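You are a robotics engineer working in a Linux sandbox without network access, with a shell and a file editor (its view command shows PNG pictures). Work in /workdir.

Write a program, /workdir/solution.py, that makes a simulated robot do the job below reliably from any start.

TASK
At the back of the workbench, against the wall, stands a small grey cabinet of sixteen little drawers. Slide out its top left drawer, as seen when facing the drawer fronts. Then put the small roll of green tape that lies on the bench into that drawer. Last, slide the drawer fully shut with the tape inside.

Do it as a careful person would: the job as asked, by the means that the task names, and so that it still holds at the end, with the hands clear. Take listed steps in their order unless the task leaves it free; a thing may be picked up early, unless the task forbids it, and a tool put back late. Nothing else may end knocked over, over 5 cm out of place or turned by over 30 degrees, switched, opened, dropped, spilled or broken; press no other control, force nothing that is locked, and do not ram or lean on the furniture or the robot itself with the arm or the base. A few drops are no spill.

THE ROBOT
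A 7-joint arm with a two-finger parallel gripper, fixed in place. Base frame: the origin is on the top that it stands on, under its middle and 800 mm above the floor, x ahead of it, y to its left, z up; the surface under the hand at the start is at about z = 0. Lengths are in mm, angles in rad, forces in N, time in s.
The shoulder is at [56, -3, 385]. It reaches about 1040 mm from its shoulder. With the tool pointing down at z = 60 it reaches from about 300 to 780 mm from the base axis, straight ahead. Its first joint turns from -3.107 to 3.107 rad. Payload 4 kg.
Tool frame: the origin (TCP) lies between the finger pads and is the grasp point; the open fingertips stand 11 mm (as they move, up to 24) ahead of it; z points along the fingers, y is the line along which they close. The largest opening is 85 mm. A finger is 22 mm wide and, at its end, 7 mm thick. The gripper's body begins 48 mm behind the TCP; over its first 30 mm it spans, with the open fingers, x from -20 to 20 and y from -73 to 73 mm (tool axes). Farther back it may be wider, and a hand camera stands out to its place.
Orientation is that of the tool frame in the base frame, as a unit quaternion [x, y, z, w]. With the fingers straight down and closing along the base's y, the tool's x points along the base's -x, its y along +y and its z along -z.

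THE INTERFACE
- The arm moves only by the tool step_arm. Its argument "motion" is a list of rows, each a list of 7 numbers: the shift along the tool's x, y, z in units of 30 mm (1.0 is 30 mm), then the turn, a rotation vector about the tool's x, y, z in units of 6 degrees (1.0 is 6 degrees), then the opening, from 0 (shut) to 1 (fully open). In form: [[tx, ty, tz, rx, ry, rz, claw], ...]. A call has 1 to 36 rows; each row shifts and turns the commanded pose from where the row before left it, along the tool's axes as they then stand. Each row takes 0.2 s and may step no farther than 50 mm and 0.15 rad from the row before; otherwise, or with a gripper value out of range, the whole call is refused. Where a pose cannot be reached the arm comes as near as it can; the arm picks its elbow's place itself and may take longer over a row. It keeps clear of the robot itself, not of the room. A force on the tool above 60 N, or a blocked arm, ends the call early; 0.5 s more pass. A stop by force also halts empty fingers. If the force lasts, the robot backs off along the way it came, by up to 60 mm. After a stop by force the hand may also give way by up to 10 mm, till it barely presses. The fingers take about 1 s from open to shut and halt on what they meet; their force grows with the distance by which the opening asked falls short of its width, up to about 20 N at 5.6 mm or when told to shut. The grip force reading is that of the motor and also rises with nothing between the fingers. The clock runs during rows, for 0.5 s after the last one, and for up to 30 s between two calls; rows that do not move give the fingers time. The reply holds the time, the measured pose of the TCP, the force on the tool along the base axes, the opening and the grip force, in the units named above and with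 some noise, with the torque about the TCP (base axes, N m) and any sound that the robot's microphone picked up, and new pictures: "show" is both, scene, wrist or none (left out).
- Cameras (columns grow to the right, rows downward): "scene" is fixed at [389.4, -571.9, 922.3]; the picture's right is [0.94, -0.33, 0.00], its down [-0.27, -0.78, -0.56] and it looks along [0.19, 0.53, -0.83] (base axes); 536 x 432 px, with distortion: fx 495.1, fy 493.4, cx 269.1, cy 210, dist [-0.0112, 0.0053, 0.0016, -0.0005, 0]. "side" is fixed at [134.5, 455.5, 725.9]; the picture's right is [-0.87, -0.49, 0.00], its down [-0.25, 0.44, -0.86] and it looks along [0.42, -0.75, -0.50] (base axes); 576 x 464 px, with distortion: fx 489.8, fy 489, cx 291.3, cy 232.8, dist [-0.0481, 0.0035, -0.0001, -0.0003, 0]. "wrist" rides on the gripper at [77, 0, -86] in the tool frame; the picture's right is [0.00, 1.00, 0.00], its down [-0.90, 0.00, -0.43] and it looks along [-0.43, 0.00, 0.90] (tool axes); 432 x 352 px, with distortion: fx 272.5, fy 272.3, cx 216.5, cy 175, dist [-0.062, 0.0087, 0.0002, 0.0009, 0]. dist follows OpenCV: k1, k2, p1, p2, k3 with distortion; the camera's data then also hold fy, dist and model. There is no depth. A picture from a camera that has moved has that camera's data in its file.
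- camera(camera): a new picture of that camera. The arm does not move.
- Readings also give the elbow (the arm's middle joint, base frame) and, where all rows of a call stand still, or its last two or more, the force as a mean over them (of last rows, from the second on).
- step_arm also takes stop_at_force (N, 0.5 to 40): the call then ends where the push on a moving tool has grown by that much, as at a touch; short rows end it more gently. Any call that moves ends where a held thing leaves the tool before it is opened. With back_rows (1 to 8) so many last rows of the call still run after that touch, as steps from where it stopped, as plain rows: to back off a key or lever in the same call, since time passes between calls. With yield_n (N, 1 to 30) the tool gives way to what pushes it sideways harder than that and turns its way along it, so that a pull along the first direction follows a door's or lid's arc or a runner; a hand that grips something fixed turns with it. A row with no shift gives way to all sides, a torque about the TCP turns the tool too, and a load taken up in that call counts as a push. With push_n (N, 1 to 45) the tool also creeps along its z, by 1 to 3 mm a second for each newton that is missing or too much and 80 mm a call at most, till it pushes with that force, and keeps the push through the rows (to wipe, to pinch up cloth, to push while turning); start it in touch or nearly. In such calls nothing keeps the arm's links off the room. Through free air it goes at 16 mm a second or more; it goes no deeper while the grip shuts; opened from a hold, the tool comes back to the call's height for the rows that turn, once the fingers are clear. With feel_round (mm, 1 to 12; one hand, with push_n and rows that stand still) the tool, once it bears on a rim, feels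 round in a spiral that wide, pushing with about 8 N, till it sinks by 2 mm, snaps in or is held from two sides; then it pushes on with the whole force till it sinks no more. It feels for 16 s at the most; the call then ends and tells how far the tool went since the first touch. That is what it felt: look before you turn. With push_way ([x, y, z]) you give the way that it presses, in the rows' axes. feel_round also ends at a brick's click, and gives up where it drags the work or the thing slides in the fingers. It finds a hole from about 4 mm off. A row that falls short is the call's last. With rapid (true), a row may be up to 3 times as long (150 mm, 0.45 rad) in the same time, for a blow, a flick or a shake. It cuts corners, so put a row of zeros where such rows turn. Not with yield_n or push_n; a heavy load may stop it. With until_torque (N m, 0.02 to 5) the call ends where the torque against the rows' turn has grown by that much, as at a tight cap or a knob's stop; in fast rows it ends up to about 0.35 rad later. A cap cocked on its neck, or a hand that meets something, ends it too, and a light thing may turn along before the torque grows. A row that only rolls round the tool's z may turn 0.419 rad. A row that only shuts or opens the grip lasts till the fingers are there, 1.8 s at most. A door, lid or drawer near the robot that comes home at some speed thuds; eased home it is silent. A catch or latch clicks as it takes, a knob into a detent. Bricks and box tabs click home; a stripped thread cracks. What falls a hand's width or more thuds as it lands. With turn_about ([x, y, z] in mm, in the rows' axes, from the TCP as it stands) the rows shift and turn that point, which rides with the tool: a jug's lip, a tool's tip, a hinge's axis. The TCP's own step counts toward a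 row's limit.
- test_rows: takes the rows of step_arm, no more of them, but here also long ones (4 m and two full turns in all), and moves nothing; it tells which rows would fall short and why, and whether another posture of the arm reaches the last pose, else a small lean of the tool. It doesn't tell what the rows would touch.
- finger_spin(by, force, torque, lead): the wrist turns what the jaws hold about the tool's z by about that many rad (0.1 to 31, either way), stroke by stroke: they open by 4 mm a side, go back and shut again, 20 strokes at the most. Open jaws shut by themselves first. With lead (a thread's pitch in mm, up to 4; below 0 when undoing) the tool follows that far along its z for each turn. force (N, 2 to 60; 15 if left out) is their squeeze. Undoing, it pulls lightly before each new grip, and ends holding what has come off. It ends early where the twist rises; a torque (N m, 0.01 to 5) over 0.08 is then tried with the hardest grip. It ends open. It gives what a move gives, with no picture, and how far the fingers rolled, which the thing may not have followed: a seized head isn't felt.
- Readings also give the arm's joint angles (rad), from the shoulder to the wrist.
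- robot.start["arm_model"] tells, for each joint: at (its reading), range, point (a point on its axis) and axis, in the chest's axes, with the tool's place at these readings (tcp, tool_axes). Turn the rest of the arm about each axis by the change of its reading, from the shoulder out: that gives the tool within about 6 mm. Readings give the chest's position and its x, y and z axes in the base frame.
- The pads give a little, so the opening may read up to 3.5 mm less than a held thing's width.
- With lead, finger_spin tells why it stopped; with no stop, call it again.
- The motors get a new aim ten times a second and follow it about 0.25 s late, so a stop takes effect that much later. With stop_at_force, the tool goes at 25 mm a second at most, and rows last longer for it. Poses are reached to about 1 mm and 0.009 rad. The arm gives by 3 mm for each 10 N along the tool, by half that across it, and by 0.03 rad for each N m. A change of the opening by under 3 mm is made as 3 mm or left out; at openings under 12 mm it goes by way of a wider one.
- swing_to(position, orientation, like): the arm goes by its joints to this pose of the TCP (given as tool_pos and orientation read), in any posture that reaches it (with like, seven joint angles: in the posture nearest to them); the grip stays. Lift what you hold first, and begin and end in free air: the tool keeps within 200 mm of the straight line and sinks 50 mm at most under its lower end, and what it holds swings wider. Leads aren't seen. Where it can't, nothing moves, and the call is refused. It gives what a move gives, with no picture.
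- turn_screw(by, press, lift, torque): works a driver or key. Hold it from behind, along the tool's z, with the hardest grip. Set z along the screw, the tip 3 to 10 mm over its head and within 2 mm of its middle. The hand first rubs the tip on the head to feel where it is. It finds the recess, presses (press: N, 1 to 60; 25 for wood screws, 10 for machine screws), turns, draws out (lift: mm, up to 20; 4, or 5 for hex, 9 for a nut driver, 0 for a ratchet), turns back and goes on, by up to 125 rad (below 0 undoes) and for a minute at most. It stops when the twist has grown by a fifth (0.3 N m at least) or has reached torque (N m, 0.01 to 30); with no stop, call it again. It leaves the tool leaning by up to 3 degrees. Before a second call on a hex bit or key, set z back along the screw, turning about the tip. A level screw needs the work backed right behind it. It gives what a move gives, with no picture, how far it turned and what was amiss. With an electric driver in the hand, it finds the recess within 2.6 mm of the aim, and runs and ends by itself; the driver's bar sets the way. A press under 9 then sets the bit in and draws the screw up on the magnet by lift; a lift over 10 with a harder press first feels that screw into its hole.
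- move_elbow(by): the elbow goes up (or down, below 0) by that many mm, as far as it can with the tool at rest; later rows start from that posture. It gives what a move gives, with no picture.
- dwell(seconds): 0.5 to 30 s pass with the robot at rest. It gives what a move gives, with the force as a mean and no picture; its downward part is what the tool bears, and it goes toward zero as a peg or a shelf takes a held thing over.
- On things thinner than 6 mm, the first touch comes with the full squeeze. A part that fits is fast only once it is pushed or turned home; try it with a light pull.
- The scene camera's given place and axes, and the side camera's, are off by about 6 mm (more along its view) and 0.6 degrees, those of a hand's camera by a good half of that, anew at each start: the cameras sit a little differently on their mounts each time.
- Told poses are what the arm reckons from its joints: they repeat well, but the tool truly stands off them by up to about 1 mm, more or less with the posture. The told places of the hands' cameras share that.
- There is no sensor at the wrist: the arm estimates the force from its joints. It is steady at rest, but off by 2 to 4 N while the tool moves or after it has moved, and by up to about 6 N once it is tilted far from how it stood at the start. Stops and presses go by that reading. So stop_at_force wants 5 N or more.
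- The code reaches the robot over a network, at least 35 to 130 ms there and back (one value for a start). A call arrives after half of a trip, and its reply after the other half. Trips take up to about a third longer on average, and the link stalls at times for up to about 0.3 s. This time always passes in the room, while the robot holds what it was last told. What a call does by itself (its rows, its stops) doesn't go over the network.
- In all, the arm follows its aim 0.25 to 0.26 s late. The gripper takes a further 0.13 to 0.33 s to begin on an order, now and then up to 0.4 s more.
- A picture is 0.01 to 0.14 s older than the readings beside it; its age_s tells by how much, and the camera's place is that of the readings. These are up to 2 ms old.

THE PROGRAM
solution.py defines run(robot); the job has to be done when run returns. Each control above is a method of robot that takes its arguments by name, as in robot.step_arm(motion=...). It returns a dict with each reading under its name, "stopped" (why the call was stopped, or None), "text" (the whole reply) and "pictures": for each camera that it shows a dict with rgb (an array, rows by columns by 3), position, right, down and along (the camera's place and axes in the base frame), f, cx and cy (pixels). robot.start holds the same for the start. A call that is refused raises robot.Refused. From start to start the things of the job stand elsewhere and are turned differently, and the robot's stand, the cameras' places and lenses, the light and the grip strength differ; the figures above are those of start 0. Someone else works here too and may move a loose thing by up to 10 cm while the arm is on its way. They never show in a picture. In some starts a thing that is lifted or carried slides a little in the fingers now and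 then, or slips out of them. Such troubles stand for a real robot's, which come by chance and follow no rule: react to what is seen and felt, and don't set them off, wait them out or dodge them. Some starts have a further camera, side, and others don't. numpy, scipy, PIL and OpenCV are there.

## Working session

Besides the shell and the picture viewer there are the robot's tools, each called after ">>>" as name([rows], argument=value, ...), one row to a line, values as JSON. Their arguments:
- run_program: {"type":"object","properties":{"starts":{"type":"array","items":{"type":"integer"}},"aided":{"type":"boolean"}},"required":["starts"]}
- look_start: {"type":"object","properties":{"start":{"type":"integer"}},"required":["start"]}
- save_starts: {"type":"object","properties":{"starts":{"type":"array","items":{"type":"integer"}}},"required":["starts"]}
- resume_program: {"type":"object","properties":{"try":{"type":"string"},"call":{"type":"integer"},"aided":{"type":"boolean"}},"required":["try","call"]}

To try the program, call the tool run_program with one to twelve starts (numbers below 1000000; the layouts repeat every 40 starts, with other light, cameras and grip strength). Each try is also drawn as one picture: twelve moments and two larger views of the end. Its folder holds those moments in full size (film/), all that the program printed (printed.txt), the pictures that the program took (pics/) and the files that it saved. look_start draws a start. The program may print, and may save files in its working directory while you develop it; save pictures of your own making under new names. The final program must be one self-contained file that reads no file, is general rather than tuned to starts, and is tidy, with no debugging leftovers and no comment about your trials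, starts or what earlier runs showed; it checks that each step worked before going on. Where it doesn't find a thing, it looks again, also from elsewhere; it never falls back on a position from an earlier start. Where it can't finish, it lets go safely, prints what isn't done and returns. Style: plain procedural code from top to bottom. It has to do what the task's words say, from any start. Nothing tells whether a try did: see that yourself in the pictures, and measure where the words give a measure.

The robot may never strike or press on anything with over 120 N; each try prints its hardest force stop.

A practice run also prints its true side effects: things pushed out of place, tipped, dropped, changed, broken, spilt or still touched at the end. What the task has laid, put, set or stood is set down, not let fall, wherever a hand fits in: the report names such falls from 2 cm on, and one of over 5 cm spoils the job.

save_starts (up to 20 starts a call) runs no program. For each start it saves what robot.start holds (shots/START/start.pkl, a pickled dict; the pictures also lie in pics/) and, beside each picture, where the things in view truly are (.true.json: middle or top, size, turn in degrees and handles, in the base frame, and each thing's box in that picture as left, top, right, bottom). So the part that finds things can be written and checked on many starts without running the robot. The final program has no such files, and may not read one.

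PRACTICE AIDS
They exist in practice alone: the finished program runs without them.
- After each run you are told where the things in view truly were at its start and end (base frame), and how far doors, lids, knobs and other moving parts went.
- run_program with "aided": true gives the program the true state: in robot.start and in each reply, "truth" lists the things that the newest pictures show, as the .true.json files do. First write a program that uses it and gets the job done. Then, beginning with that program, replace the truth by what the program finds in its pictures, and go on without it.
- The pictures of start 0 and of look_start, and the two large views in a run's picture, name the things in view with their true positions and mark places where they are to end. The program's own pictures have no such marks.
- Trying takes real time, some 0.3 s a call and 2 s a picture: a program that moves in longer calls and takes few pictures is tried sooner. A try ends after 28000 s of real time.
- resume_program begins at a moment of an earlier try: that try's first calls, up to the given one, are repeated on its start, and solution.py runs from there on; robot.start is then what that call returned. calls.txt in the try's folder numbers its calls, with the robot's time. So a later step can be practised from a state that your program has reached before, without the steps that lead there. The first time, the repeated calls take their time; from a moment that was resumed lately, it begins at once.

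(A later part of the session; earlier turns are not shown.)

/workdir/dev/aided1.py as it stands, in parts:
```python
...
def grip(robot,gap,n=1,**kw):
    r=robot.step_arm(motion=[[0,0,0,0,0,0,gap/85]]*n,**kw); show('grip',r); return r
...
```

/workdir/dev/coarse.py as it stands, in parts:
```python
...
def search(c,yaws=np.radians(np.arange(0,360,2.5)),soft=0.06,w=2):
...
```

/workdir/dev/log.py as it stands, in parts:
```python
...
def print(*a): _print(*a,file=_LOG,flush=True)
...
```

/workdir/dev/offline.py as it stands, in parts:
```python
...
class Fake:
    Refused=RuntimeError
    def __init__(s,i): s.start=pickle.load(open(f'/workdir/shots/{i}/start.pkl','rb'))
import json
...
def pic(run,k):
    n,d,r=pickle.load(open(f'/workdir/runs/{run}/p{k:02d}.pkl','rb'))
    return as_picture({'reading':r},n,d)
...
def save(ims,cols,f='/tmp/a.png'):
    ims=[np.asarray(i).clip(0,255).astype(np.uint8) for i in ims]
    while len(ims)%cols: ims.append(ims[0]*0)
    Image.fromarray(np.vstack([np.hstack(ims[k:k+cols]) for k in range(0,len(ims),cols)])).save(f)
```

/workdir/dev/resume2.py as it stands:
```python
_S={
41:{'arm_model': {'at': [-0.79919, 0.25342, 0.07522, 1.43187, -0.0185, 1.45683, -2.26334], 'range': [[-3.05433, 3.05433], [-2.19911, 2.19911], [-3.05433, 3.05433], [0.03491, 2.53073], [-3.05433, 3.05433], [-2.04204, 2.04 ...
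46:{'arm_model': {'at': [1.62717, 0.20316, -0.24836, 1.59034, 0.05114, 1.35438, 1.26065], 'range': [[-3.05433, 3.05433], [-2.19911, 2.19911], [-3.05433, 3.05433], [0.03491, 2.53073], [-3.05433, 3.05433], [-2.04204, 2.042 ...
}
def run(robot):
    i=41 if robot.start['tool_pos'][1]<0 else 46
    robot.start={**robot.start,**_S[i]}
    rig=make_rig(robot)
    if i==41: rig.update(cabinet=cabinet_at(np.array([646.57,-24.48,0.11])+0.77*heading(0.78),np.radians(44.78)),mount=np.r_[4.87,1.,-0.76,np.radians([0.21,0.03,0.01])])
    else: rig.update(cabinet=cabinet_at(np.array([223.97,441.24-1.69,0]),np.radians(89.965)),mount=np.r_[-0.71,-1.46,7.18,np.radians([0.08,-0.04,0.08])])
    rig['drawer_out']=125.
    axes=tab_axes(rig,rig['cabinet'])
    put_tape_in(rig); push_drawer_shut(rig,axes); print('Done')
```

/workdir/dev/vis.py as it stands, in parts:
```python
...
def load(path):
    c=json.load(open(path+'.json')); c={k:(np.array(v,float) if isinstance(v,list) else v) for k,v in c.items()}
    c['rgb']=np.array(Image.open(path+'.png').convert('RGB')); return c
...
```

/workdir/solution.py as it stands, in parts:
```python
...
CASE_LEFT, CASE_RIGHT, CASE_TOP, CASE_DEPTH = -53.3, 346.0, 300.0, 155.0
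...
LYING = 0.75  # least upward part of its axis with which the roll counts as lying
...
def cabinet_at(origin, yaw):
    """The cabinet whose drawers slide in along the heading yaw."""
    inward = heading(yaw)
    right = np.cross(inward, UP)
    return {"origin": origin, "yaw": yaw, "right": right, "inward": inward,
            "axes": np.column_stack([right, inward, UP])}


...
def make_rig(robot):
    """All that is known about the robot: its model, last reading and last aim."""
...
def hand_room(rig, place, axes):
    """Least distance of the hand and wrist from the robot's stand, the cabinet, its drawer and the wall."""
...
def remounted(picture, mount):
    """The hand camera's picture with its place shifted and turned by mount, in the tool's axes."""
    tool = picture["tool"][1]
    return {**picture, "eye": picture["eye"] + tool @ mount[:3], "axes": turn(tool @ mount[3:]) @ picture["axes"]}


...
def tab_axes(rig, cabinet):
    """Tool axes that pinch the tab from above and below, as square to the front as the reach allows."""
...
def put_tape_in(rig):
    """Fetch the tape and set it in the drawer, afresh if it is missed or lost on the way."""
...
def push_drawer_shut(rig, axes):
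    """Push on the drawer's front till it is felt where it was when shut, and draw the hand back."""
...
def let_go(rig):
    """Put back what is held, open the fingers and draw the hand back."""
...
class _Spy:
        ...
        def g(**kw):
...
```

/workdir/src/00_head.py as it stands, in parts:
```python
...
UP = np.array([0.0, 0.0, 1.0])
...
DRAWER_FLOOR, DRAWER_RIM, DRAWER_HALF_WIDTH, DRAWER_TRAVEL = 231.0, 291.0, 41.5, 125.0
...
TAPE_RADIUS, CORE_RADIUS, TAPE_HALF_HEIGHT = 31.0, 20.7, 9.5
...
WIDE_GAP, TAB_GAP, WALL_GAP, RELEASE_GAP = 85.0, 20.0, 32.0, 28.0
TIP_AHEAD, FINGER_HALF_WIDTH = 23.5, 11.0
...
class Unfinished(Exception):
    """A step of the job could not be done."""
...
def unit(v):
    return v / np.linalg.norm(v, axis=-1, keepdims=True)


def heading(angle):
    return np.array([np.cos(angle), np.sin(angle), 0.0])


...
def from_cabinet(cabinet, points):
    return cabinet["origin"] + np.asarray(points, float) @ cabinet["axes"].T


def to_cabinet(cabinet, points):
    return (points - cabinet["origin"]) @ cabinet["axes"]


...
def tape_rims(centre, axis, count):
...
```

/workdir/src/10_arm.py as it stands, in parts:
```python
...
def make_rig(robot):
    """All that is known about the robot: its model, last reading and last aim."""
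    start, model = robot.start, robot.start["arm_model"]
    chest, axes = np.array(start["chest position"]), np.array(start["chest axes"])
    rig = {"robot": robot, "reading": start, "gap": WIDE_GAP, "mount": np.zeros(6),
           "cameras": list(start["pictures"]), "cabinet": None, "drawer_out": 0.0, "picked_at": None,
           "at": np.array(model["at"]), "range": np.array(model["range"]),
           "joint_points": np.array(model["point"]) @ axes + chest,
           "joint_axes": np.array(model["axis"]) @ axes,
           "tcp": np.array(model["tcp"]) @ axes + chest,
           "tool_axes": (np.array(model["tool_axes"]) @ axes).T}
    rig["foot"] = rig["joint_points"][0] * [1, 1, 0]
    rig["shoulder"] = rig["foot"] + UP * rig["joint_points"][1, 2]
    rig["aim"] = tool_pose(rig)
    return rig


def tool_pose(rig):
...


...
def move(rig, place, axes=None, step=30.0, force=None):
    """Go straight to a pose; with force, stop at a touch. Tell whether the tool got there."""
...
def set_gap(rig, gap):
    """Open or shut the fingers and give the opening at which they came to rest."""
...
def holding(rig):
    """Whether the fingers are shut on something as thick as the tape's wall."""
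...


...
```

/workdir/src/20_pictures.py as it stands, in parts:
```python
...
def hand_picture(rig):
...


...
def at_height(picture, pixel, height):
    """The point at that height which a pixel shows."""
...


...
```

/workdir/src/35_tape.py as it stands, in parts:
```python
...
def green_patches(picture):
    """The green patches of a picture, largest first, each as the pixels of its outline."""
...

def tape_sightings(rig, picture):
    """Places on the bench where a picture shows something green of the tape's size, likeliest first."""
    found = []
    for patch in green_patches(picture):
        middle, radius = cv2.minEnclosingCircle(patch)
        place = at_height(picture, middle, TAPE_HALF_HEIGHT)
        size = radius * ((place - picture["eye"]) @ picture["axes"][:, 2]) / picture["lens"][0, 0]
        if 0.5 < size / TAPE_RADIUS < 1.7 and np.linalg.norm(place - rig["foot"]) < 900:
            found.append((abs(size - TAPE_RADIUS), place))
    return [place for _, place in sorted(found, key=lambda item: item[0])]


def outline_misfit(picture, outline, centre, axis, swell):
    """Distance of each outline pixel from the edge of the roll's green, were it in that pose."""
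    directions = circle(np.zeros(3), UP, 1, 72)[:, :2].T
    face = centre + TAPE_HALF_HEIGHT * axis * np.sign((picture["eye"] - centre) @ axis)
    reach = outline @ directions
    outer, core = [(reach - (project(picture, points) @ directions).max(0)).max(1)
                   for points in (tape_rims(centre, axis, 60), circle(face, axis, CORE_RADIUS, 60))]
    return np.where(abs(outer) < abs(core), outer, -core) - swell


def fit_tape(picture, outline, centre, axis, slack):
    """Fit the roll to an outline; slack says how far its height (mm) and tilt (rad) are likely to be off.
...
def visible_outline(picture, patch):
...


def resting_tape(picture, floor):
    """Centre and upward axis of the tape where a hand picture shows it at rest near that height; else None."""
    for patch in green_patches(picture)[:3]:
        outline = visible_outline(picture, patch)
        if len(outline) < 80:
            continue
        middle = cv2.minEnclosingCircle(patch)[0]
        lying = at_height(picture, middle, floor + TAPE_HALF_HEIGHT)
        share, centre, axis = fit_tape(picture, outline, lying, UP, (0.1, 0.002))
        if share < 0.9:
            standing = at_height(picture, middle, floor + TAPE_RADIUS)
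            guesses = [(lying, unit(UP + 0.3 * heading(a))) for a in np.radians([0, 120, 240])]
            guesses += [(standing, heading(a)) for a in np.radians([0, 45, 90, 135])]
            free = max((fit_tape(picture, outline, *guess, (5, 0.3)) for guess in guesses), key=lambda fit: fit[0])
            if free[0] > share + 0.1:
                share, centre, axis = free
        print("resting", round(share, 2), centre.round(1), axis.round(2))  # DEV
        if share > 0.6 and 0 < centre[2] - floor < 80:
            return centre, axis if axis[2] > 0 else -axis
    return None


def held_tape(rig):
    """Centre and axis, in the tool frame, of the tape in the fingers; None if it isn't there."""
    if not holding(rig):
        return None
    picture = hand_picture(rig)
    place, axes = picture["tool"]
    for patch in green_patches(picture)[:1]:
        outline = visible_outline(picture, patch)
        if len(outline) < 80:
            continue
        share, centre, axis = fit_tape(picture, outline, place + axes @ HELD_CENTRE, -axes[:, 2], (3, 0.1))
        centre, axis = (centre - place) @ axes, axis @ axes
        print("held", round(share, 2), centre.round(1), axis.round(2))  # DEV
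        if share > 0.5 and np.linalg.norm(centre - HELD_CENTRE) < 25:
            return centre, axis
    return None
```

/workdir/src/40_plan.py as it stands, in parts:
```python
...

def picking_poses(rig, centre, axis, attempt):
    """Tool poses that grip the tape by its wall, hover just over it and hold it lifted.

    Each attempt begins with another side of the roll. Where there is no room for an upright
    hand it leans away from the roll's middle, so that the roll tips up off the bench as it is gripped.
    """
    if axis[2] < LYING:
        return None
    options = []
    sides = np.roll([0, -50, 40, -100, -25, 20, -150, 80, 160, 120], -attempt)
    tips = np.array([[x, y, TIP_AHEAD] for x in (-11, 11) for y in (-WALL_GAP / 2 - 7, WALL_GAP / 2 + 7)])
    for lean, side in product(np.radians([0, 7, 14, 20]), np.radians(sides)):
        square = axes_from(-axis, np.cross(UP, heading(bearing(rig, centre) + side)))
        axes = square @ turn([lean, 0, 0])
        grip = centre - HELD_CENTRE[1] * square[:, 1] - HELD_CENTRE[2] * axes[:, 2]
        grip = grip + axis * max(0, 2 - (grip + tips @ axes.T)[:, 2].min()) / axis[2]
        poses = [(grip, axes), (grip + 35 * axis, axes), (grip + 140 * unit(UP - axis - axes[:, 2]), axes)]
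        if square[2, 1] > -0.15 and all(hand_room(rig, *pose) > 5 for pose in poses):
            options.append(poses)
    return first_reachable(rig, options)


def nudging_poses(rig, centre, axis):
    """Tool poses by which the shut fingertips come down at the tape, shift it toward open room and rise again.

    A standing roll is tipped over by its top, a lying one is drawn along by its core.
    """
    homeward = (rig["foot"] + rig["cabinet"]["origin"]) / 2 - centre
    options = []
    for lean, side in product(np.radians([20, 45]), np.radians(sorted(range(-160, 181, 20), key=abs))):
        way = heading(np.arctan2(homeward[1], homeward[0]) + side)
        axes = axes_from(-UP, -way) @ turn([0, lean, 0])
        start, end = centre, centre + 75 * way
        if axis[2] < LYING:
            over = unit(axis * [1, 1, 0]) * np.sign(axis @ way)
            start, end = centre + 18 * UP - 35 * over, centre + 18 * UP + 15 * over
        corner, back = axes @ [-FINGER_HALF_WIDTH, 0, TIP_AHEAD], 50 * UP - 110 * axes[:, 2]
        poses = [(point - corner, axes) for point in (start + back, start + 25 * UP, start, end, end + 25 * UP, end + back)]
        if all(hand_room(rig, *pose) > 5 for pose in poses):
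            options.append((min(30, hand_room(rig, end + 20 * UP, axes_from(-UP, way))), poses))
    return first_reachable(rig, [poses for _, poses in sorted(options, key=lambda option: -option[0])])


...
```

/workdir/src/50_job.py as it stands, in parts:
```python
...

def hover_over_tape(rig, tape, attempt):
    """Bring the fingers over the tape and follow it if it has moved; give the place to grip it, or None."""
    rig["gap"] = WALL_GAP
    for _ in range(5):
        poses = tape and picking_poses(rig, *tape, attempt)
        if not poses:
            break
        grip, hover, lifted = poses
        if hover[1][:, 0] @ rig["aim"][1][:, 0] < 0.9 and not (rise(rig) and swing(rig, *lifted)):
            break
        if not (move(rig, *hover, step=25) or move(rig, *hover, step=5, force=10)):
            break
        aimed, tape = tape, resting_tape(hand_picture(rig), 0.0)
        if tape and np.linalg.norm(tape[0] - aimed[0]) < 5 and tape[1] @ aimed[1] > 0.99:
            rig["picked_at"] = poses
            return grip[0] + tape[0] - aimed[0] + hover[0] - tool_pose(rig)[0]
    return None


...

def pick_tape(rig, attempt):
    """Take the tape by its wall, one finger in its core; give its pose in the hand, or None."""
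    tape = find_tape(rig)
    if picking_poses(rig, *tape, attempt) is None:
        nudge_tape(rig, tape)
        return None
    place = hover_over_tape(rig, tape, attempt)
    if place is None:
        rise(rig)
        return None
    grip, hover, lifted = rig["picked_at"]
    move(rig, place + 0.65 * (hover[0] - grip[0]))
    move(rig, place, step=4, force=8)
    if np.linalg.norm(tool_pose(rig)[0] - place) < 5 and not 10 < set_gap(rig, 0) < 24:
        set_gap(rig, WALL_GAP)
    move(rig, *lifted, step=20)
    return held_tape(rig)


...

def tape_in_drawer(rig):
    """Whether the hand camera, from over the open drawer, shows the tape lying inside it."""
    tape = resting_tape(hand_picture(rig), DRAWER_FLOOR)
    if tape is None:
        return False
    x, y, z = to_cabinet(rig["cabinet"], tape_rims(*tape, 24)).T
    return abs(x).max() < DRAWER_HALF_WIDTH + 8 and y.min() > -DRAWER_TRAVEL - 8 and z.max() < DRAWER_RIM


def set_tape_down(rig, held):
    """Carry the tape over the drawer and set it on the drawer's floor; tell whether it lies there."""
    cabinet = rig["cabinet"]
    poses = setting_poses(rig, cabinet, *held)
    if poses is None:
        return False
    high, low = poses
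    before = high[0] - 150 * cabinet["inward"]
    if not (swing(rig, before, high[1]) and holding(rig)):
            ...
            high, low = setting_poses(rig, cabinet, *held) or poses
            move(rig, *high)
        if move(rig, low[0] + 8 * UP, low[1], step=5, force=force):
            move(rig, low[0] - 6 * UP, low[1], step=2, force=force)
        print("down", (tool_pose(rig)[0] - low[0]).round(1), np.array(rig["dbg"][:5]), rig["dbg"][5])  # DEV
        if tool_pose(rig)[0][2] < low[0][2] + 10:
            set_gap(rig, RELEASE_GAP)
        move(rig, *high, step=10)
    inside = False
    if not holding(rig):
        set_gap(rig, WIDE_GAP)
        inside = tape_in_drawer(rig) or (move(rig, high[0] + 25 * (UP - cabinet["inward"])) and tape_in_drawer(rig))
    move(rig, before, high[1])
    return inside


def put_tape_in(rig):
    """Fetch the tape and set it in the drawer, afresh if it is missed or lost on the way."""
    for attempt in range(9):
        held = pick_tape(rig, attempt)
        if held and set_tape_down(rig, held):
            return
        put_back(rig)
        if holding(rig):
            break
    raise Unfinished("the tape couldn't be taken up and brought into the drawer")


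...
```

View /tmp/a.png

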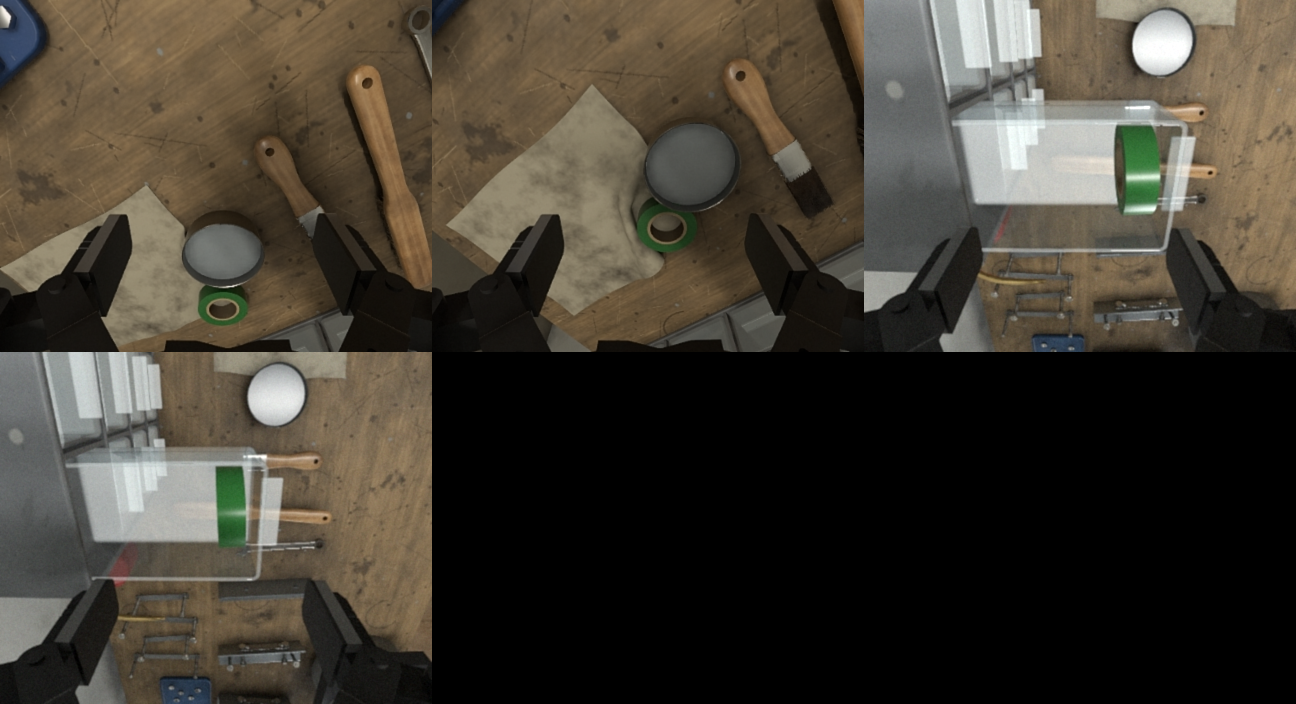

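```bash
cd /workdir && python - <<'E'
def sub(f,a,b,n=1):
    s=open(f).read(); assert s.count(a)==n,(f,a,s.count(a)); open(f,'w').write(s.replace(a,b))
def block(f,a,b,new):
    s=open(f).read(); i=s.index(a); j=s.index(b,i); open(f,'w').write(s[:i]+new+s[j:])
sub('src/10_arm.py','''"cameras": list(start["pictures"]), "cabinet": None, "drawer_out": 0.0, "picked_at": None,
''','''"cameras": list(start["pictures"]), "cabinet": None, "overview": None, "drawer_out": 0.0,
           "picked_at": None, "missed_at": [],
''')
block('src/35_tape.py','def tape_sightings','def outline_misfit','''def patch_at_height(picture, patch, height):
    """Middle and radius of what a patch shows, were it at that height."""
    middle, radius = cv2.minEnclosingCircle(patch)
    place = at_height(picture, middle, height)
    return place, radius * ((place - picture["eye"]) @ picture["axes"][:, 2]) / picture["lens"][0, 0]


def tape_sightings(rig, picture):
    """Places on the bench where a picture shows something green of the tape's size, likeliest first."""
    found = []
    for patch in green_patches(picture):
        place, radius = patch_at_height(picture, patch, TAPE_HALF_HEIGHT)
        if 0.5 < radius / TAPE_RADIUS < 1.7 and np.linalg.norm(place - rig["foot"]) < 900:
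            found.append((abs(radius - TAPE_RADIUS), place))
    return [place for _, place in sorted(found, key=lambda item: item[0])]


''')
block('src/35_tape.py','def resting_tape','def held_tape','''def resting_tape(picture, floor):
    """Centre and upward axis of the tape where a hand picture shows it at rest near that height; else None."""
    for patch in green_patches(picture)[:3]:
        outline = visible_outline(picture, patch)
        lying, radius = patch_at_height(picture, patch, floor + TAPE_HALF_HEIGHT)
        if len(outline) < 80 or radius < 0.7 * TAPE_RADIUS:
            continue
        share, centre, axis = fit_tape(picture, outline, lying, UP, (0.1, 0.002))
        if share < 0.9:
            standing = patch_at_height(picture, patch, floor + TAPE_RADIUS)[0]
            guesses = [(lying, unit(UP + 0.3 * heading(a))) for a in np.radians([0, 120, 240])]
            guesses += [(standing, heading(a)) for a in np.radians([0, 45, 90, 135])]
            free = max((fit_tape(picture, outline, *guess, (5, 0.3)) for guess in guesses), key=lambda fit: fit[0])
            if free[0] > share + 0.1:
                share, centre, axis = free
        sunk = floor - tape_rims(centre, axis, 24)[:, 2].min()
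        print("resting", round(share, 2), centre.round(1), axis.round(2), round(sunk, 1))  # DEV
        if share > 0.6 and -70 < sunk < 20:
            sight = picture["eye"] - centre
            return centre + sight * max(sunk, 0) / sight[2], axis if axis[2] > 0 else -axis
    return None


''')
sub('src/40_plan.py','def picking_poses(rig, centre, axis, attempt):','''def untried(rig, place):
    """Whether no grip has yet failed at this place on the bench."""
    return all(np.linalg.norm((place - missed)[:2]) > 15 for missed in rig["missed_at"])


def picking_poses(rig, centre, axis):''')
sub('src/40_plan.py','''    Each attempt begins with another side of the roll. Where there is no room for an upright
    hand it leans away from the roll's middle, so that the roll tips up off the bench as it is gripped.
''','''    Where there is no room for an upright hand it leans away from the roll's middle,
    so that the roll tips up off the bench as it is gripped.
''')
sub('src/40_plan.py','sides = np.roll([0, -50, 40, -100, -25, 20, -150, 80, 160, 120], -attempt)','sides = [0, -50, 40, -100, -25, 20, -150, 80, 160, 120]')
sub('src/40_plan.py','if square[2, 1] > -0.15 and all(','if square[2, 1] > -0.15 and untried(rig, grip) and all(')
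sub('src/40_plan.py','''        poses = [(point - corner, axes) for point in (start + back, start + 25 * UP, start, end, end + 25 * UP, end + back)]
        if all(hand_room''','''        path = [start + back, start + 25 * UP, start, end, end + 25 * UP, end + back]
        poses = [(point - corner, axes) for point in path]
        if untried(rig, centre + CORE_RADIUS * way) and all(hand_room''')
f='src/50_job.py'
sub(f,'def hover_over_tape(rig, tape, attempt):','def hover_over_tape(rig, tape):')
sub(f,'picking_poses(rig, *tape, attempt)','picking_poses(rig, *tape)',2)
sub(f,'def pick_tape(rig, attempt):','def pick_tape(rig):')
sub(f,'hover_over_tape(rig, tape, attempt)','hover_over_tape(rig, tape)')
sub(f,'''    move(rig, place + 0.65 * (hover[0] - grip[0]))
    move(rig, place, step=4, force=8)
    if np.linalg.norm(tool_pose(rig)[0] - place) < 5 and not 10 < set_gap(rig, 0) < 24:
        set_gap(rig, WALL_GAP)
''','''    move(rig, place + 0.65 * (hover[0] - grip[0]))
    move(rig, place, step=4, force=8)
    if not (np.linalg.norm(tool_pose(rig)[0] - place) < 5 and 10 < set_gap(rig, 0) < 24):
        rig["missed_at"].append(place)
        set_gap(rig, WALL_GAP)
''')
sub(f,'''    for attempt in range(9):
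        held = pick_tape(rig, attempt)''','''    for _ in range(9):
        held = pick_tape(rig)''')
block(f,'def tape_in_drawer','def set_tape_down','''def tape_in_drawer(rig, above):
    """Centre and axis of the tape if the hand camera, from above the open drawer, shows it in there; else None."""
    cabinet = rig["cabinet"]
    for place in (above, above + 25 * (UP - cabinet["inward"]), above + 60 * (UP - cabinet["inward"])):
        move(rig, place)
        set_gap(rig, WIDE_GAP)
        tape = resting_tape(hand_picture(rig), DRAWER_FLOOR)
        if tape:
            x, y, _ = to_cabinet(cabinet, tape[0])
            if abs(x) < DRAWER_HALF_WIDTH and y > -DRAWER_TRAVEL:
                return tape
    return None


def tip_in_drawer(rig, centre, axis):
    """Tip over a roll that stands in the open drawer, by drawing the shut fingertips across its top."""
    axes = rig["aim"][1]
    way = unit(axis * [1, 1, 0])
    way *= np.sign(way @ (from_cabinet(rig["cabinet"], [0, -DRAWER_TRAVEL / 2, 0]) - centre))
    top = centre + TAPE_RADIUS * UP - TIP_AHEAD * axes[:, 2]
    set_gap(rig, 0)
    move(rig, top + 25 * UP, step=5, force=10)
    move(rig, top - 8 * UP, step=2, force=6)
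    move(rig, rig["aim"][0] - 2 * UP + 30 * way, step=3, force=20)
    move(rig, rig["aim"][0] + 25 * UP)


def settle_in_drawer(rig, above):
    """Tell whether the tape is in the open drawer, and see to it that it lies low enough to let that shut."""
    for _ in range(3):
        tape = tape_in_drawer(rig, above)
        if tape is None or tape_rims(*tape, 24)[:, 2].max() < DRAWER_RIM:
            return tape is not None
        tip_in_drawer(rig, *tape)
    raise Unfinished("the tape stands too high in the drawer")


''')
block(f,'''    inside = False
''','''    move(rig, before, high[1])
    return inside''','''    inside = not holding(rig) and settle_in_drawer(rig, high[0])
''')
E
grep -n -B1 -A2 "step_arm" runs/014_start84/calls.txt | sed -n '50,75p'; sed -n '1,14p' runs/014_start84/log.txt | grep -E "close|front"; grep -E "close|front" runs/014_start84/log.txt runs/014_start98/log.txt; grep -E "^  (58|59|60|61) " runs/014_start84/log.txt | cut -c1-120; grep -E " (127.7|129.6) s" runs/014_start98/calls.txt
```

```text
54:54 107.4 s step_arm
55:55 109.6 s step_arm
56-56 109.7 s camera
57-57 114.5 s swing_to
58:58 115.7 s step_arm
59:59 116.9 s step_arm
60:60 118.3 s step_arm
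61:61 121.5 s step_arm
62:62 123.7 s step_arm
63-63 123.8 s camera
64:64 125.5 s step_arm
65-65 125.6 s camera
66:66 127.8 s step_arm
67-67 127.9 s camera
68-68 130.4 s swing_to
--
70-70 139.9 s swing_to
71:71 141.9 s step_arm
72:72 148.9 s step_arm
73:73 150.7 s step_arm
74:74 153.4 s step_arm
75:75 157.6 s step_arm
76:76 159.8 s step_arm
77:77 160.6 s step_arm
78:78 162.7 s step_arm
close 0.97 [ 440.12 -523.05    0.13] -0.3765334196255838 [ 5.12  2.84 -1.13] [-0.   -0.14 -0.23]
runs/014_start84/log.txt:close 0.97 [ 440.12 -523.05    0.13] -0.3765334196255838 [ 5.12  2.84 -1.13] [-0.   -0.14 -0.23]
runs/014_start84/log.txt:front felt at 0.91
runs/014_start98/log.txt:close 0.97 [130.93 752.38   0.57] 134.65971145369738 [ 0.38 -1.98 -5.83] [-0.01  0.16  0.41]
runs/014_start98/log.txt:front felt at -0.02
  58 step_  t 116.9 [312.2, -522.3, 341.5] F [-2.1, 0.5, -2.1] g 30.4  
  59 step_  t 118.3 [312.2, -522.0, 342.4] F [-2.3, -0.3, -1.6] g 0.0  
  60 step_ 10 t 121.5 [375.9, -523.0, 341.6] F [-1.7, 0.1, 0.7] g 0.0  
  61 step_  t 123.7 [375.7, -523.1, 341.7] F [-1.7, 0.2, 0.5] g 85.2  
55 127.7 s step_arm
56 129.6 s step_arm
```

>>> save_starts(starts=[84,98])

```text
shots/84: start.pkl, pics/000_scene.true.json, pics/000_wrist.true.json, pics/000_side.true.json
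shots/98: start.pkl, pics/000_scene.true.json, pics/000_wrist.true.json, pics/000_side.true.json
```

```bash
cd /workdir && python - <<'E'
import pickle
out='_S={\n'
for i in (84,98):
    st=pickle.load(open(f'shots/{i}/start.pkl','rb'))
    out+=f'{i}:'+repr({k:st[k] for k in('arm_model','chest position','chest axes')}|{'pictures':{k:0 for k in st['pictures']}})+',\n'
out+='''}
def run(robot):
    i=84 if robot.start['tool_pos'][1]<0 else 98
    robot.start={**robot.start,**_S[i]}
    rig=make_rig(robot)
    if i==84: rig.update(cabinet=cabinet_at(np.array([440.12-.91,-523.05,0.13]),np.radians(-.3765)),mount=np.r_[5.12,2.84,-1.13,np.radians([0,-.14,-.23])])
    else: rig.update(cabinet=cabinet_at(np.array([130.93,752.38,0.57]),np.radians(134.66)),mount=np.r_[0.38,-1.98,-5.83,np.radians([-.01,.16,.41])])
    rig['drawer_out']=125.
    axes=tab_axes(rig,rig['cabinet'])
    try:
        if i==84:
            rig['gap']=0; high=rig['aim']; print('inside',settle_in_drawer(rig,high[0])); move(rig,high[0]-150*rig['cabinet']['inward'])
        else: put_tape_in(rig)
        push_drawer_shut(rig,axes); print('Done')
    except Unfinished as e: let_go(rig); print('Not done',e)
'''
open('dev/resume2.py','w').write(out)
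E
cat src/*.py dev/resume2.py dev/log.py > solution.py; python -c "import solution"; python -m pyflakes solution.py 2>&1 | head
```

```text
python3.13: No module named pyflakes
```

>>> resume_program(try="014_start84", call=61, aided=true)

```text
start 84: the program ran to its end; ended at 178 s after 28 calls; force stops 0; side effects: none; picture: runs/016_start84/film.png
truly, at the start (base frame, mm): top left small parts cabinet drawer middle [514.0, -525.0, 248.0], slid to 0.0 (shut 0.0, open 125.0); insulating tape middle [3.0, -357.0, 10.0], turned -163.0 degrees; top left small parts cabinet drawer inside top [516.0, -525.0, 231.0], turned -90.0 degrees; top second small parts cabinet drawer middle [514.0, -622.0, 248.0], slid to 0.0 (shut 0.0, open 125.0); second left small parts cabinet drawer middle [514.0, -525.0, 175.0], slid to 0.0 (shut 0.0, open 125.0); wire brush middle [290.0, -430.0, 20.0], turned -3.0 degrees; paint brush middle [270.0, -510.0, 8.0], turned 2.0 degrees; 13 mm spanner middle [230.0, -350.0, 4.0], turned 4.0 degrees; second second small parts cabinet drawer middle [514.0, -622.0, 175.0], slid to 0.0 (shut 0.0, open 125.0); third left small parts cabinet drawer middle [514.0, -525.0, 102.0], slid to 0.0 (shut 0.0, open 125.0); scuffed angle middle [249.0, -245.0, 25.0], turned 3.0 degrees; top third small parts cabinet drawer middle [514.0, -719.0, 248.0], slid to 0.0 (shut 0.0, open 125.0); tin of touch-up primer middle [260.0, -610.0, 14.0], turned 0.0 degrees; third second small parts cabinet drawer middle [514.0, -622.0, 102.0], slid to 0.0 (shut 0.0, open 125.0)
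truly, at the end (base frame, mm): top left small parts cabinet drawer middle [514.0, -525.0, 248.0], slid to -0.0 (shut 0.0, open 125.0); insulating tape middle [464.0, -534.0, 261.0], turned 93.0 degrees; paint brush middle [270.0, -512.0, 8.0], turned 1.0 degrees; wire brush middle [290.0, -430.0, 20.0], turned -3.0 degrees; tin of touch-up primer middle [260.0, -610.0, 14.0], turned 0.0 degrees; second left small parts cabinet drawer middle [514.0, -525.0, 175.0], slid to 0.0 (shut 0.0, open 125.0); top second small parts cabinet drawer middle [514.0, -622.0, 248.0], slid to 0.0 (shut 0.0, open 125.0); second second small parts cabinet drawer middle [514.0, -622.0, 175.0], slid to 0.0 (shut 0.0, open 125.0); 13 mm spanner middle [230.0, -350.0, 4.0], turned 4.0 degrees; third left small parts cabinet drawer middle [514.0, -525.0, 102.0], slid to 0.0 (shut 0.0, open 125.0); third second small parts cabinet drawer middle [514.0, -622.0, 102.0], slid to 0.0 (shut 0.0, open 125.0); top third small parts cabinet drawer middle [514.0, -719.0, 248.0], slid to 0.0 (shut 0.0, open 125.0); second third small parts cabinet drawer middle [514.0, -719.0, 175.0], slid to 0.0 (shut 0.0, open 125.0); cotton rag middle [252.0, -756.0, 1.0], its own corners [[146.0, -875.0, 1.0], [345.0, -881.0, 1.0], [352.0, -643.0, 1.0], [155.0, -637.0, 2.0]], 100% lying open; bottom left small parts cabinet drawer middle [514.0, -525.0, 29.0], slid to 0.0 (shut 0.0, open 125.0); scuffed angle middle [249.0, -245.0, 25.0], turned 3.0 degrees
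truly, parts that move: top left small parts cabinet drawer slides from 0 (shut) to 125 (open) mm: 0 at the start, 0 to 124.8 on the way, -0 at the end; top second small parts cabinet drawer slides from 0 (shut) to 125 (open) mm: 0 at the start, 0 to 0 on the way, 0 at the end; second left small parts cabinet drawer slides from 0 (shut) to 125 (open) mm: 0 at the start, 0 to 0 on the way, 0 at the end; second second small parts cabinet drawer slides from 0 (shut) to 125 (open) mm: 0 at the start, 0 to 0 on the way, 0 at the end; third left small parts cabinet drawer slides from 0 (shut) to 125 (open) mm: 0 at the start, 0 to 0 on the way, 0 at the end; top third small parts cabinet drawer slides from 0 (shut) to 125 (open) mm: 0 at the start, 0 to 0 on the way, 0 at the end; third second small parts cabinet drawer slides from 0 (shut) to 125 (open) mm: 0 at the start, 0 to 0 on the way, 0 at the end; second third small parts cabinet drawer slides from 0 (shut) to 125 (open) mm: 0 at the start, 0 to 0 on the way, 0 at the end
Done
```

>>> resume_program(try="014_start98", call=55, aided=true)

```text
start 98: the program ran to its end; ended at 503 s after 118 calls; force stops 0; side effects: primer tin was pushed out of place; rag was pushed out of place; picture: runs/017_start98/film.png
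truly, at the start (base frame, mm): top left small parts cabinet drawer middle [78.0, 805.0, 248.0], slid to 0.0 (shut 0.0, open 125.0); insulating tape middle [190.0, 310.0, 10.0], turned -96.0 degrees
truly, at the end (base frame, mm): top left small parts cabinet drawer middle [166.0, 717.0, 248.0], slid to 124.8 (shut 0.0, open 125.0); insulating tape middle [380.0, 682.0, 11.0], turned -140.0 degrees; top left small parts cabinet drawer inside top [165.0, 718.0, 231.0], turned 45.0 degrees; tin of touch-up primer middle [337.0, 622.0, 14.0], turned 94.0 degrees; cotton rag middle [443.0, 704.0, 6.0], its own corners [[584.0, 744.0, 1.0], [413.0, 845.0, 1.0], [362.0, 725.0, 1.0], [433.0, 560.0, 2.0]], 78% lying open; paint brush middle [240.0, 622.0, 8.0], turned 137.0 degrees; vice jaw middle [647.0, 484.0, 70.0], slid to -0.0 (shut 0.0, open 80.0); wire brush middle [170.0, 580.0, 20.0], turned 132.0 degrees; top second small parts cabinet drawer middle [147.0, 874.0, 248.0], slid to 0.0 (shut 0.0, open 125.0); second second small parts cabinet drawer middle [147.0, 874.0, 175.0], slid to 0.0 (shut 0.0, open 125.0); top third small parts cabinet drawer middle [215.0, 942.0, 248.0], slid to 0.0 (shut 0.0, open 125.0); second third small parts cabinet drawer middle [215.0, 942.0, 175.0], slid to 0.0 (shut 0.0, open 125.0); third second small parts cabinet drawer middle [147.0, 874.0, 102.0], slid to 0.0 (shut 0.0, open 125.0); second left small parts cabinet drawer middle [78.0, 805.0, 175.0], slid to 0.0 (shut 0.0, open 125.0); 13 mm spanner middle [155.0, 481.0, 4.0], turned 139.0 degrees; third third small parts cabinet drawer middle [215.0, 942.0, 102.0], slid to 0.0 (shut 0.0, open 125.0)
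truly, parts that move: top left small parts cabinet drawer slides from 0 (shut) to 125 (open) mm: 0 at the start, 0 to 124.8 on the way, 124.8 at the end; top second small parts cabinet drawer slides from 0 (shut) to 125 (open) mm: 0 at the start, 0 to 0 on the way, 0 at the end; second left small parts cabinet drawer slides from 0 (shut) to 125 (open) mm: 0 at the start, 0 to 0 on the way, 0 at the end; second second small parts cabinet drawer slides from 0 (shut) to 125 (open) mm: 0 at the start, 0 to 0 on the way, 0 at the end; top third small parts cabinet drawer slides from 0 (shut) to 125 (open) mm: 0 at the start, 0 to 0 on the way, 0 at the end; second third small parts cabinet drawer slides from 0 (shut) to 125 (open) mm: 0 at the start, 0 to 0 on the way, 0 at the end; third left small parts cabinet drawer slides from 0 (shut) to 125 (open) mm: 0 at the start, 0 to 0 on the way, 0 at the end; third second small parts cabinet drawer slides from 0 (shut) to 125 (open) mm: 0 at the start, 0 to 0 on the way, 0 at the end
Not done the tape couldn't be taken up and brought into the drawer
```

```bash
cd /workdir && cut -c1-125 runs/016_start84/log.txt; echo; grep -v -E "picture" runs/017_start98/log.txt | grep -E "resting|step_ (8|10)|stopped" | cut -c1-100 | head -60
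```

```text
  1 step_  t 122.5 [375.4, -523.1, 342.2] F [-1.6, 0.2, 0.7] g 0.0  
  2 step_  t 124.7 [375.4, -523.1, 342.1] F [-1.4, 0.0, 0.6] g 85.2  
  3 picture 1 wrist
resting 0.66 [ 326.  -516.6  227.9] [ 1.    0.08 -0.02] 34.2
  4 step_  t 127.0 [350.9, -523.1, 367.4] F [-1.1, 1.3, 1.3] g 85.2  
  5 step_  t 127.8 [351.2, -523.1, 367.1] F [-1.2, 1.3, 1.1] g 85.2  
  6 picture 2 wrist
resting 0.87 [ 335.8 -523.8  250.1] [ 1.    0.04 -0.04] 12.3
  7 step_  t 130.7 [351.2, -523.1, 367.2] F [-1.1, 1.1, 1.2] g 0.0  
  8 step_ 10 t 132.5 [337.3, -528.4, 341.3] F [-0.5, 1.8, 0.5] g 0.0  
  9 step_ 6 t 136.7 [337.3, -528.6, 313.4] F [-0.1, 2.3, 4.4] g 0.0  
  10 step_ 20 t 139.4 [365.8, -529.3, 313.5] F [-3.4, 1.0, 7.9] g 0.0  
  11 step_  t 140.2 [366.9, -527.7, 331.9] F [-0.5, 1.3, -0.2] g 0.0  
  12 step_  t 141.0 [375.4, -523.5, 342.1] F [-2.4, 1.9, -2.0] g 0.0  
  13 step_  t 143.0 [375.6, -523.4, 341.8] F [-2.5, 1.9, -1.5] g 85.2  
  14 picture 3 wrist
resting 0.86 [ 366.7 -519.1  235.1] [1.   0.   0.07] 27.5
  15 step_  t 144.9 [350.7, -522.9, 368.0] F [-2.2, 1.0, -2.0] g 85.2  
  16 step_  t 145.7 [350.9, -523.0, 367.5] F [-2.3, 1.0, -1.6] g 85.2  
  17 picture 4 wrist
resting 0.97 [ 370.7 -521.4  234.6] [1.   0.06 0.03] 27.6
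  18 step_  t 147.6 [315.0, -523.1, 402.4] F [-1.4, -0.1, 0.9] g 85.2  
  19 step_  t 148.4 [315.4, -523.3, 402.2] F [-1.0, 0.0, 1.1] g 85.2  
  20 picture 5 wrist
resting 0.92 [ 373.5 -525.3  238.9] [1.   0.06 0.03] 23.4
inside False
  21 step_  t 150.5 [225.4, -522.0, 342.8] F [-1.8, -0.1, -0.4] g 85.2  
  22 swing  t 153.0 [154.8, -272.8, 439.4] F [-1.1, -1.2, -0.7] g 85.2 [-1.18 -0.05  0.06  1.8   0.    1.39 -0.29] 
  23 swing  t 157.8 [-7.5, -281.1, 439.2] F [-1.7, -0.5, -0.5] g 85.2 [-1.72 -0.05  0.09  1.8   0.    1.39  1.1 ] 
  24 swing  t 162.4 [245.6, -521.6, 262.8] F [-2.4, 1.3, -1.0] g 85.2 [-1.82  1.19 -0.02  1.48 -1.35  1.66  1.11] 
  25 step_  t 164.2 [245.4, -521.8, 263.2] F [-2.8, 1.7, -1.0] g 20.1  
  26 step_ 25 t 171.2 [403.0, -522.4, 262.8] F [-1.6, 2.4, 0.5] g 20.1   heard: click
  27 step_ 12 t 174.9 [415.6, -523.4, 263.2] F [-1.7, 1.9, 0.6] g 20.1  stopped in row 15: the force on the tool changed by a
shut at 0.11
  28 step_  t 177.5 [245.3, -521.0, 263.1] F [-0.7, -0.2, 0.2] g 20.1  
Done

resting 0.78 [335.8 723.5   9.5] [ 0. -0.  1.] 0.0
resting 0.81 [333.9 722.9  10.1] [ 0.13 -0.08  0.99] 3.9
resting 0.62 [334.8 722.4   9.6] [ 0. -0.  1.] -0.0
resting 0.82 [333.7 722.9  10. ] [ 0.11 -0.07  0.99] 3.3
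  13 step_ 8 t 157.0 [340.0, 699.0, 53.9] F [-1.1, -2.4, 3.4] g 31.6  stopped in row 4: the force on
resting 0.78 [336.3 724.7   9.5] [ 0. -0.  1.] 0.0
resting 0.95 [333.5 724.6   8. ] [ 0.16 -0.12  0.98] 7.5
  23 step_ 10 t 188.5 [341.9, 715.3, 64.3] F [-2.3, -0.4, 1.9] g 0.0  
  24 step_ 10 t 190.0 [341.9, 714.9, 39.3] F [-0.5, 1.1, 1.8] g 0.0  
  25 step_ 10 t 193.6 [395.1, 663.2, 40.1] F [-3.1, 0.5, 1.9] g 0.0  
resting 0.69 [382.9 680.3   9.5] [-0. -0.  1.] -0.0
resting 0.54 [381.  681.5   9.6] [0. 0. 1.] -0.0
resting 0.68 [382.8 679.9   9.5] [-0. -0.  1.] -0.0
resting 0.59 [381.  680.7   9.6] [0. 0. 1.] -0.0
resting 0.68 [383.1 680.3   9.5] [-0. -0.  1.] -0.0
resting 0.56 [380.6 681.1   9.5] [ 0. -0.  1.] 0.0
resting 0.67 [382.9 680.2   9.5] [-0. -0.  1.] -0.0
resting 0.59 [380.9 680.9   9.6] [ 0. -0.  1.] -0.0
resting 0.72 [382.7 680.4   9.5] [-0. -0.  1.] -0.0
resting 0.6 [381.1 680.6   9.6] [ 0. -0.  1.] -0.0
  86 step_ 8 t 404.8 [382.5, 655.8, 53.9] F [-1.2, 1.0, 1.5] g 32.0  stopped in row 3: the force on 
resting 0.71 [382.6 680.8   9.5] [-0. -0.  1.] -0.0
resting 0.71 [382.  683.7  10.3] [-0.03 -0.13  0.99] 3.2
  101 step_ 8 t 455.1 [365.9, 665.7, 53.4] F [-2.5, -0.1, 0.6] g 31.6  stopped in row 4: the force o
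resting 0.68 [383.1 681.7   9.5] [-0. -0.  1.] -0.0
resting 0.84 [381.1 681.8   9.6] [0. 0. 1.] -0.0
  113 step_ 10 t 494.8 [379.0, 683.0, 59.2] F [-0.2, -0.1, 1.6] g 0.0  
  114 step_ 10 t 496.3 [380.2, 684.3, 40.2] F [-3.9, -0.6, 7.2] g 0.0  
  115 step_ 10 t 497.5 [384.1, 678.9, 37.5] F [-1.3, -0.2, 1.8] g 0.0  stopped in row 3: the force o
```

```bash
cd /workdir && cat > /tmp/v.py <<'E'
exec(open('/workdir/dev/offline.py').read())
a=[pic('016_start84',k)['rgb'] for k in range(1,len(glob.glob('runs/016_start84/p*.pkl'))+1)][-3:]
b=[p['rgb'] for p in (pic('017_start98',k) for k in range(1,len(glob.glob('runs/017_start98/p*.pkl'))+1)) if p['tool'] is not None]
save(a+[b[5],b[10],b[-1]],3)
E
python /tmp/v.py
```

```text
(no output)
```

View /tmp/a.png

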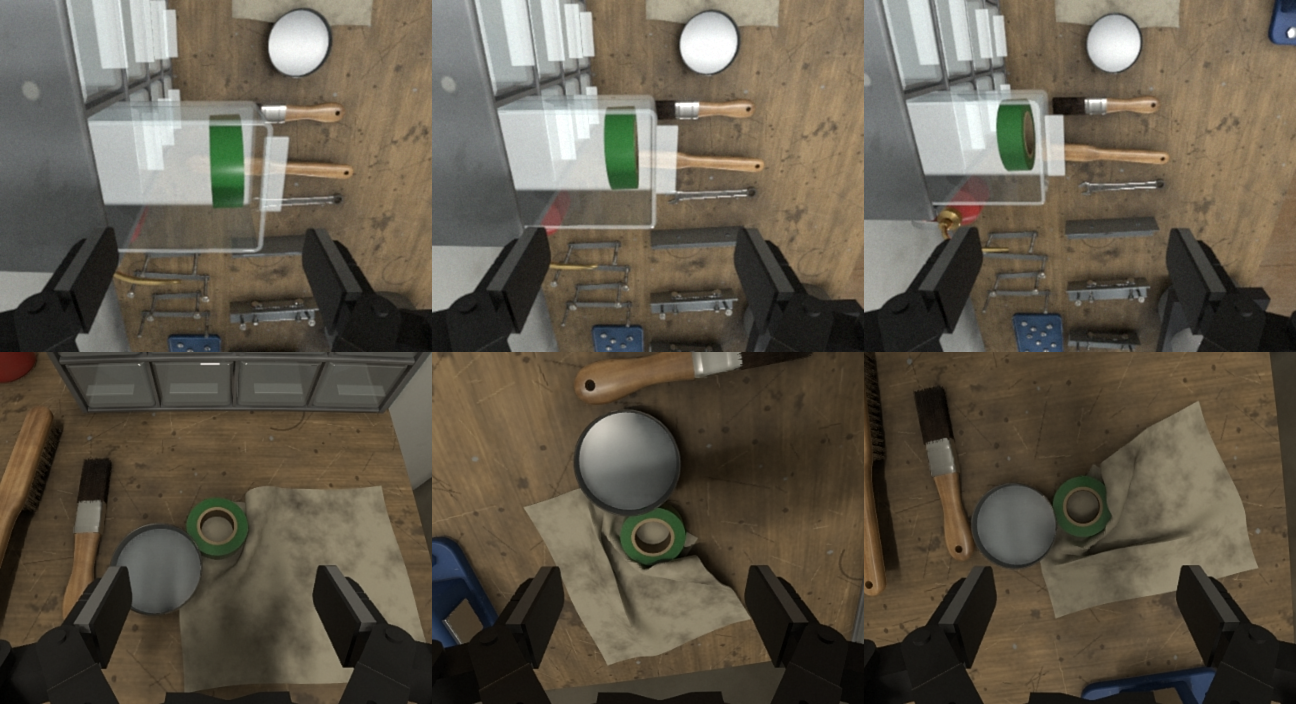

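```bash
cd /workdir && python - <<'E'
def sub(f,a,b,n=1):
    s=open(f).read(); assert s.count(a)==n,(f,a,s.count(a)); open(f,'w').write(s.replace(a,b))
def block(f,a,b,new):
    s=open(f).read(); i=s.index(a); j=s.index(b,i); open(f,'w').write(s[:i]+new+s[j:])
f='src/50_job.py'
block(f,'def tape_in_drawer','def set_tape_down','''def tape_in_drawer(rig):
    """Whether the hand camera, from over the open drawer, shows the tape down inside it."""
    cabinet, above = rig["cabinet"], rig["aim"][0]
    set_gap(rig, WIDE_GAP)
    for back in (0, 25, 60):
        move(rig, above + back * (UP - cabinet["inward"]))
        tape = resting_tape(hand_picture(rig), DRAWER_FLOOR)
        if tape:
            x, y, _ = to_cabinet(cabinet, tape[0])
            if abs(x) < DRAWER_HALF_WIDTH and y > -DRAWER_TRAVEL and tape_rims(*tape, 24)[:, 2].max() < CASE_TOP:
                return True
    return False


''')
sub(f,'inside = not holding(rig) and settle_in_drawer(rig, high[0])','inside = not holding(rig) and tape_in_drawer(rig)')
sub('src/35_tape.py','if share > 0.6 and -70 < sunk < 20:','if share > 0.5 and -70 < sunk < 40:')
block('src/40_plan.py','def untried','def picking_poses','''def missed_near(rig, place, distance):
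    """Whether a grip has failed within that distance of a place on the bench."""
    return any(np.linalg.norm((place - missed)[:2]) < distance for missed in rig["missed_at"])


''')
sub('src/40_plan.py','''        if square[2, 1] > -0.15 and untried(rig, grip) and all(hand_room(rig, *pose) > 5 for pose in poses):
''','''        if square[2, 1] < -0.15 or missed_near(rig, grip, 15):
            continue
        if all(hand_room(rig, *pose) > 5 for pose in poses):
''')
sub('src/40_plan.py','if untried(rig, centre + CORE_RADIUS * way) and all(','if all(')
sub('src/40_plan.py','''    A standing roll is tipped over by its top, a lying one is drawn along by its core.
    """
''','''    A standing roll is tipped over by its top. A lying one is drawn along by its core,
    unless the fingers have met something beside it that would be pushed along.
    """
    if axis[2] >= LYING and missed_near(rig, centre, TAPE_RADIUS + 10):
        return None
''')
E
cat src/*.py | grep -v '# DEV$' > solution.py; cp solution.py dev/clean1.py
cat > /tmp/lint.py <<'E'
import ast,re,builtins,symtable
s=open('/workdir/solution.py').read(); t=ast.parse(s)
names=[n.id for n in ast.walk(t) if isinstance(n,ast.Name) and isinstance(n.ctx,ast.Load)]
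top=set()
for n in t.body:
    if isinstance(n,(ast.FunctionDef,ast.ClassDef)): top.add(n.name)
    elif isinstance(n,ast.Assign): top|={m.id for x in n.targets for m in ast.walk(x) if isinstance(m,ast.Name)}
    elif isinstance(n,(ast.Import,ast.ImportFrom)): top|={a.asname or a.name for a in n.names}
print('unused top',[n for n in top if n not in names])
for f in t.body:
    if isinstance(f,ast.FunctionDef):
        st={n.id for n in ast.walk(f) if isinstance(n,ast.Name) and isinstance(n.ctx,ast.Store)}|{a.arg for a in ast.walk(f) if isinstance(a,ast.arg)}|{g.name for g in ast.walk(f) if isinstance(g,ast.FunctionDef) and g is not f}|{h.name for h in ast.walk(f) if isinstance(h,ast.ExceptHandler) and h.name}
        ld={n.id for n in ast.walk(f) if isinstance(n,ast.Name) and isinstance(n.ctx,ast.Load)}
        u=st-ld-{'_'}; d=ld-st-top-set(dir(builtins))
        if u or d: print(f.name,'unused',u,'undefined',d)
print('long',[i+1 for i,l in enumerate(s.split('\n')) if len(l)>120], len(s.split('\n')))
print([l for l in s.split('\n') if re.search('dbg|DEV|truth|open\(|print\(',l)])
E
python /tmp/lint.py
cat > /tmp/reg.py <<'E'
exec(open('/workdir/dev/offline.py').read())
import re,io,contextlib
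n=bad=0
for r in sorted(glob.glob('runs/00[5-9]_*')):
    L=open(r+'/log.txt').read().split('\n')
    m=[l for l in L if l.startswith('close')]
    if not m: continue
    v=[np.array(x.split(),float) for x in re.findall(r'\[(.*?)\]',m[0])]; mount=np.r_[v[1],np.radians(v[2])]
    for a,b in zip(L,L[1:]):
        if b.startswith('resting') and 'picture' in a:
            old=np.array(re.findall(r'\[(.*?)\]',b)[0].split(),float)
            with contextlib.redirect_stdout(io.StringIO()): t=resting_tape(remounted(pic(r[5:],int(a.split()[2])),mount),231. if old[2]>100 else 0.)
            n+=1
            if t is None or np.linalg.norm(t[0]-old)>1.5: bad+=1; print(r,a,b,t)
print(n,bad)
E
python /tmp/reg.py
```

```text
unused top ['run']
long [] 1025
['        print("The hand couldn\'t be drawn back:", refusal)', '        print("Done: the tape lies in the top left drawer, and the drawer is shut.")', '        print(f"Not done: {\', \'.join(to_do)} ({trouble}).")']
40 0/tmp/lint.py:17: SyntaxWarning: invalid escape sequence '\('
  print([l for l in s.split('\n') if re.search('dbg|DEV|truth|open\(|print\(',l)])
```

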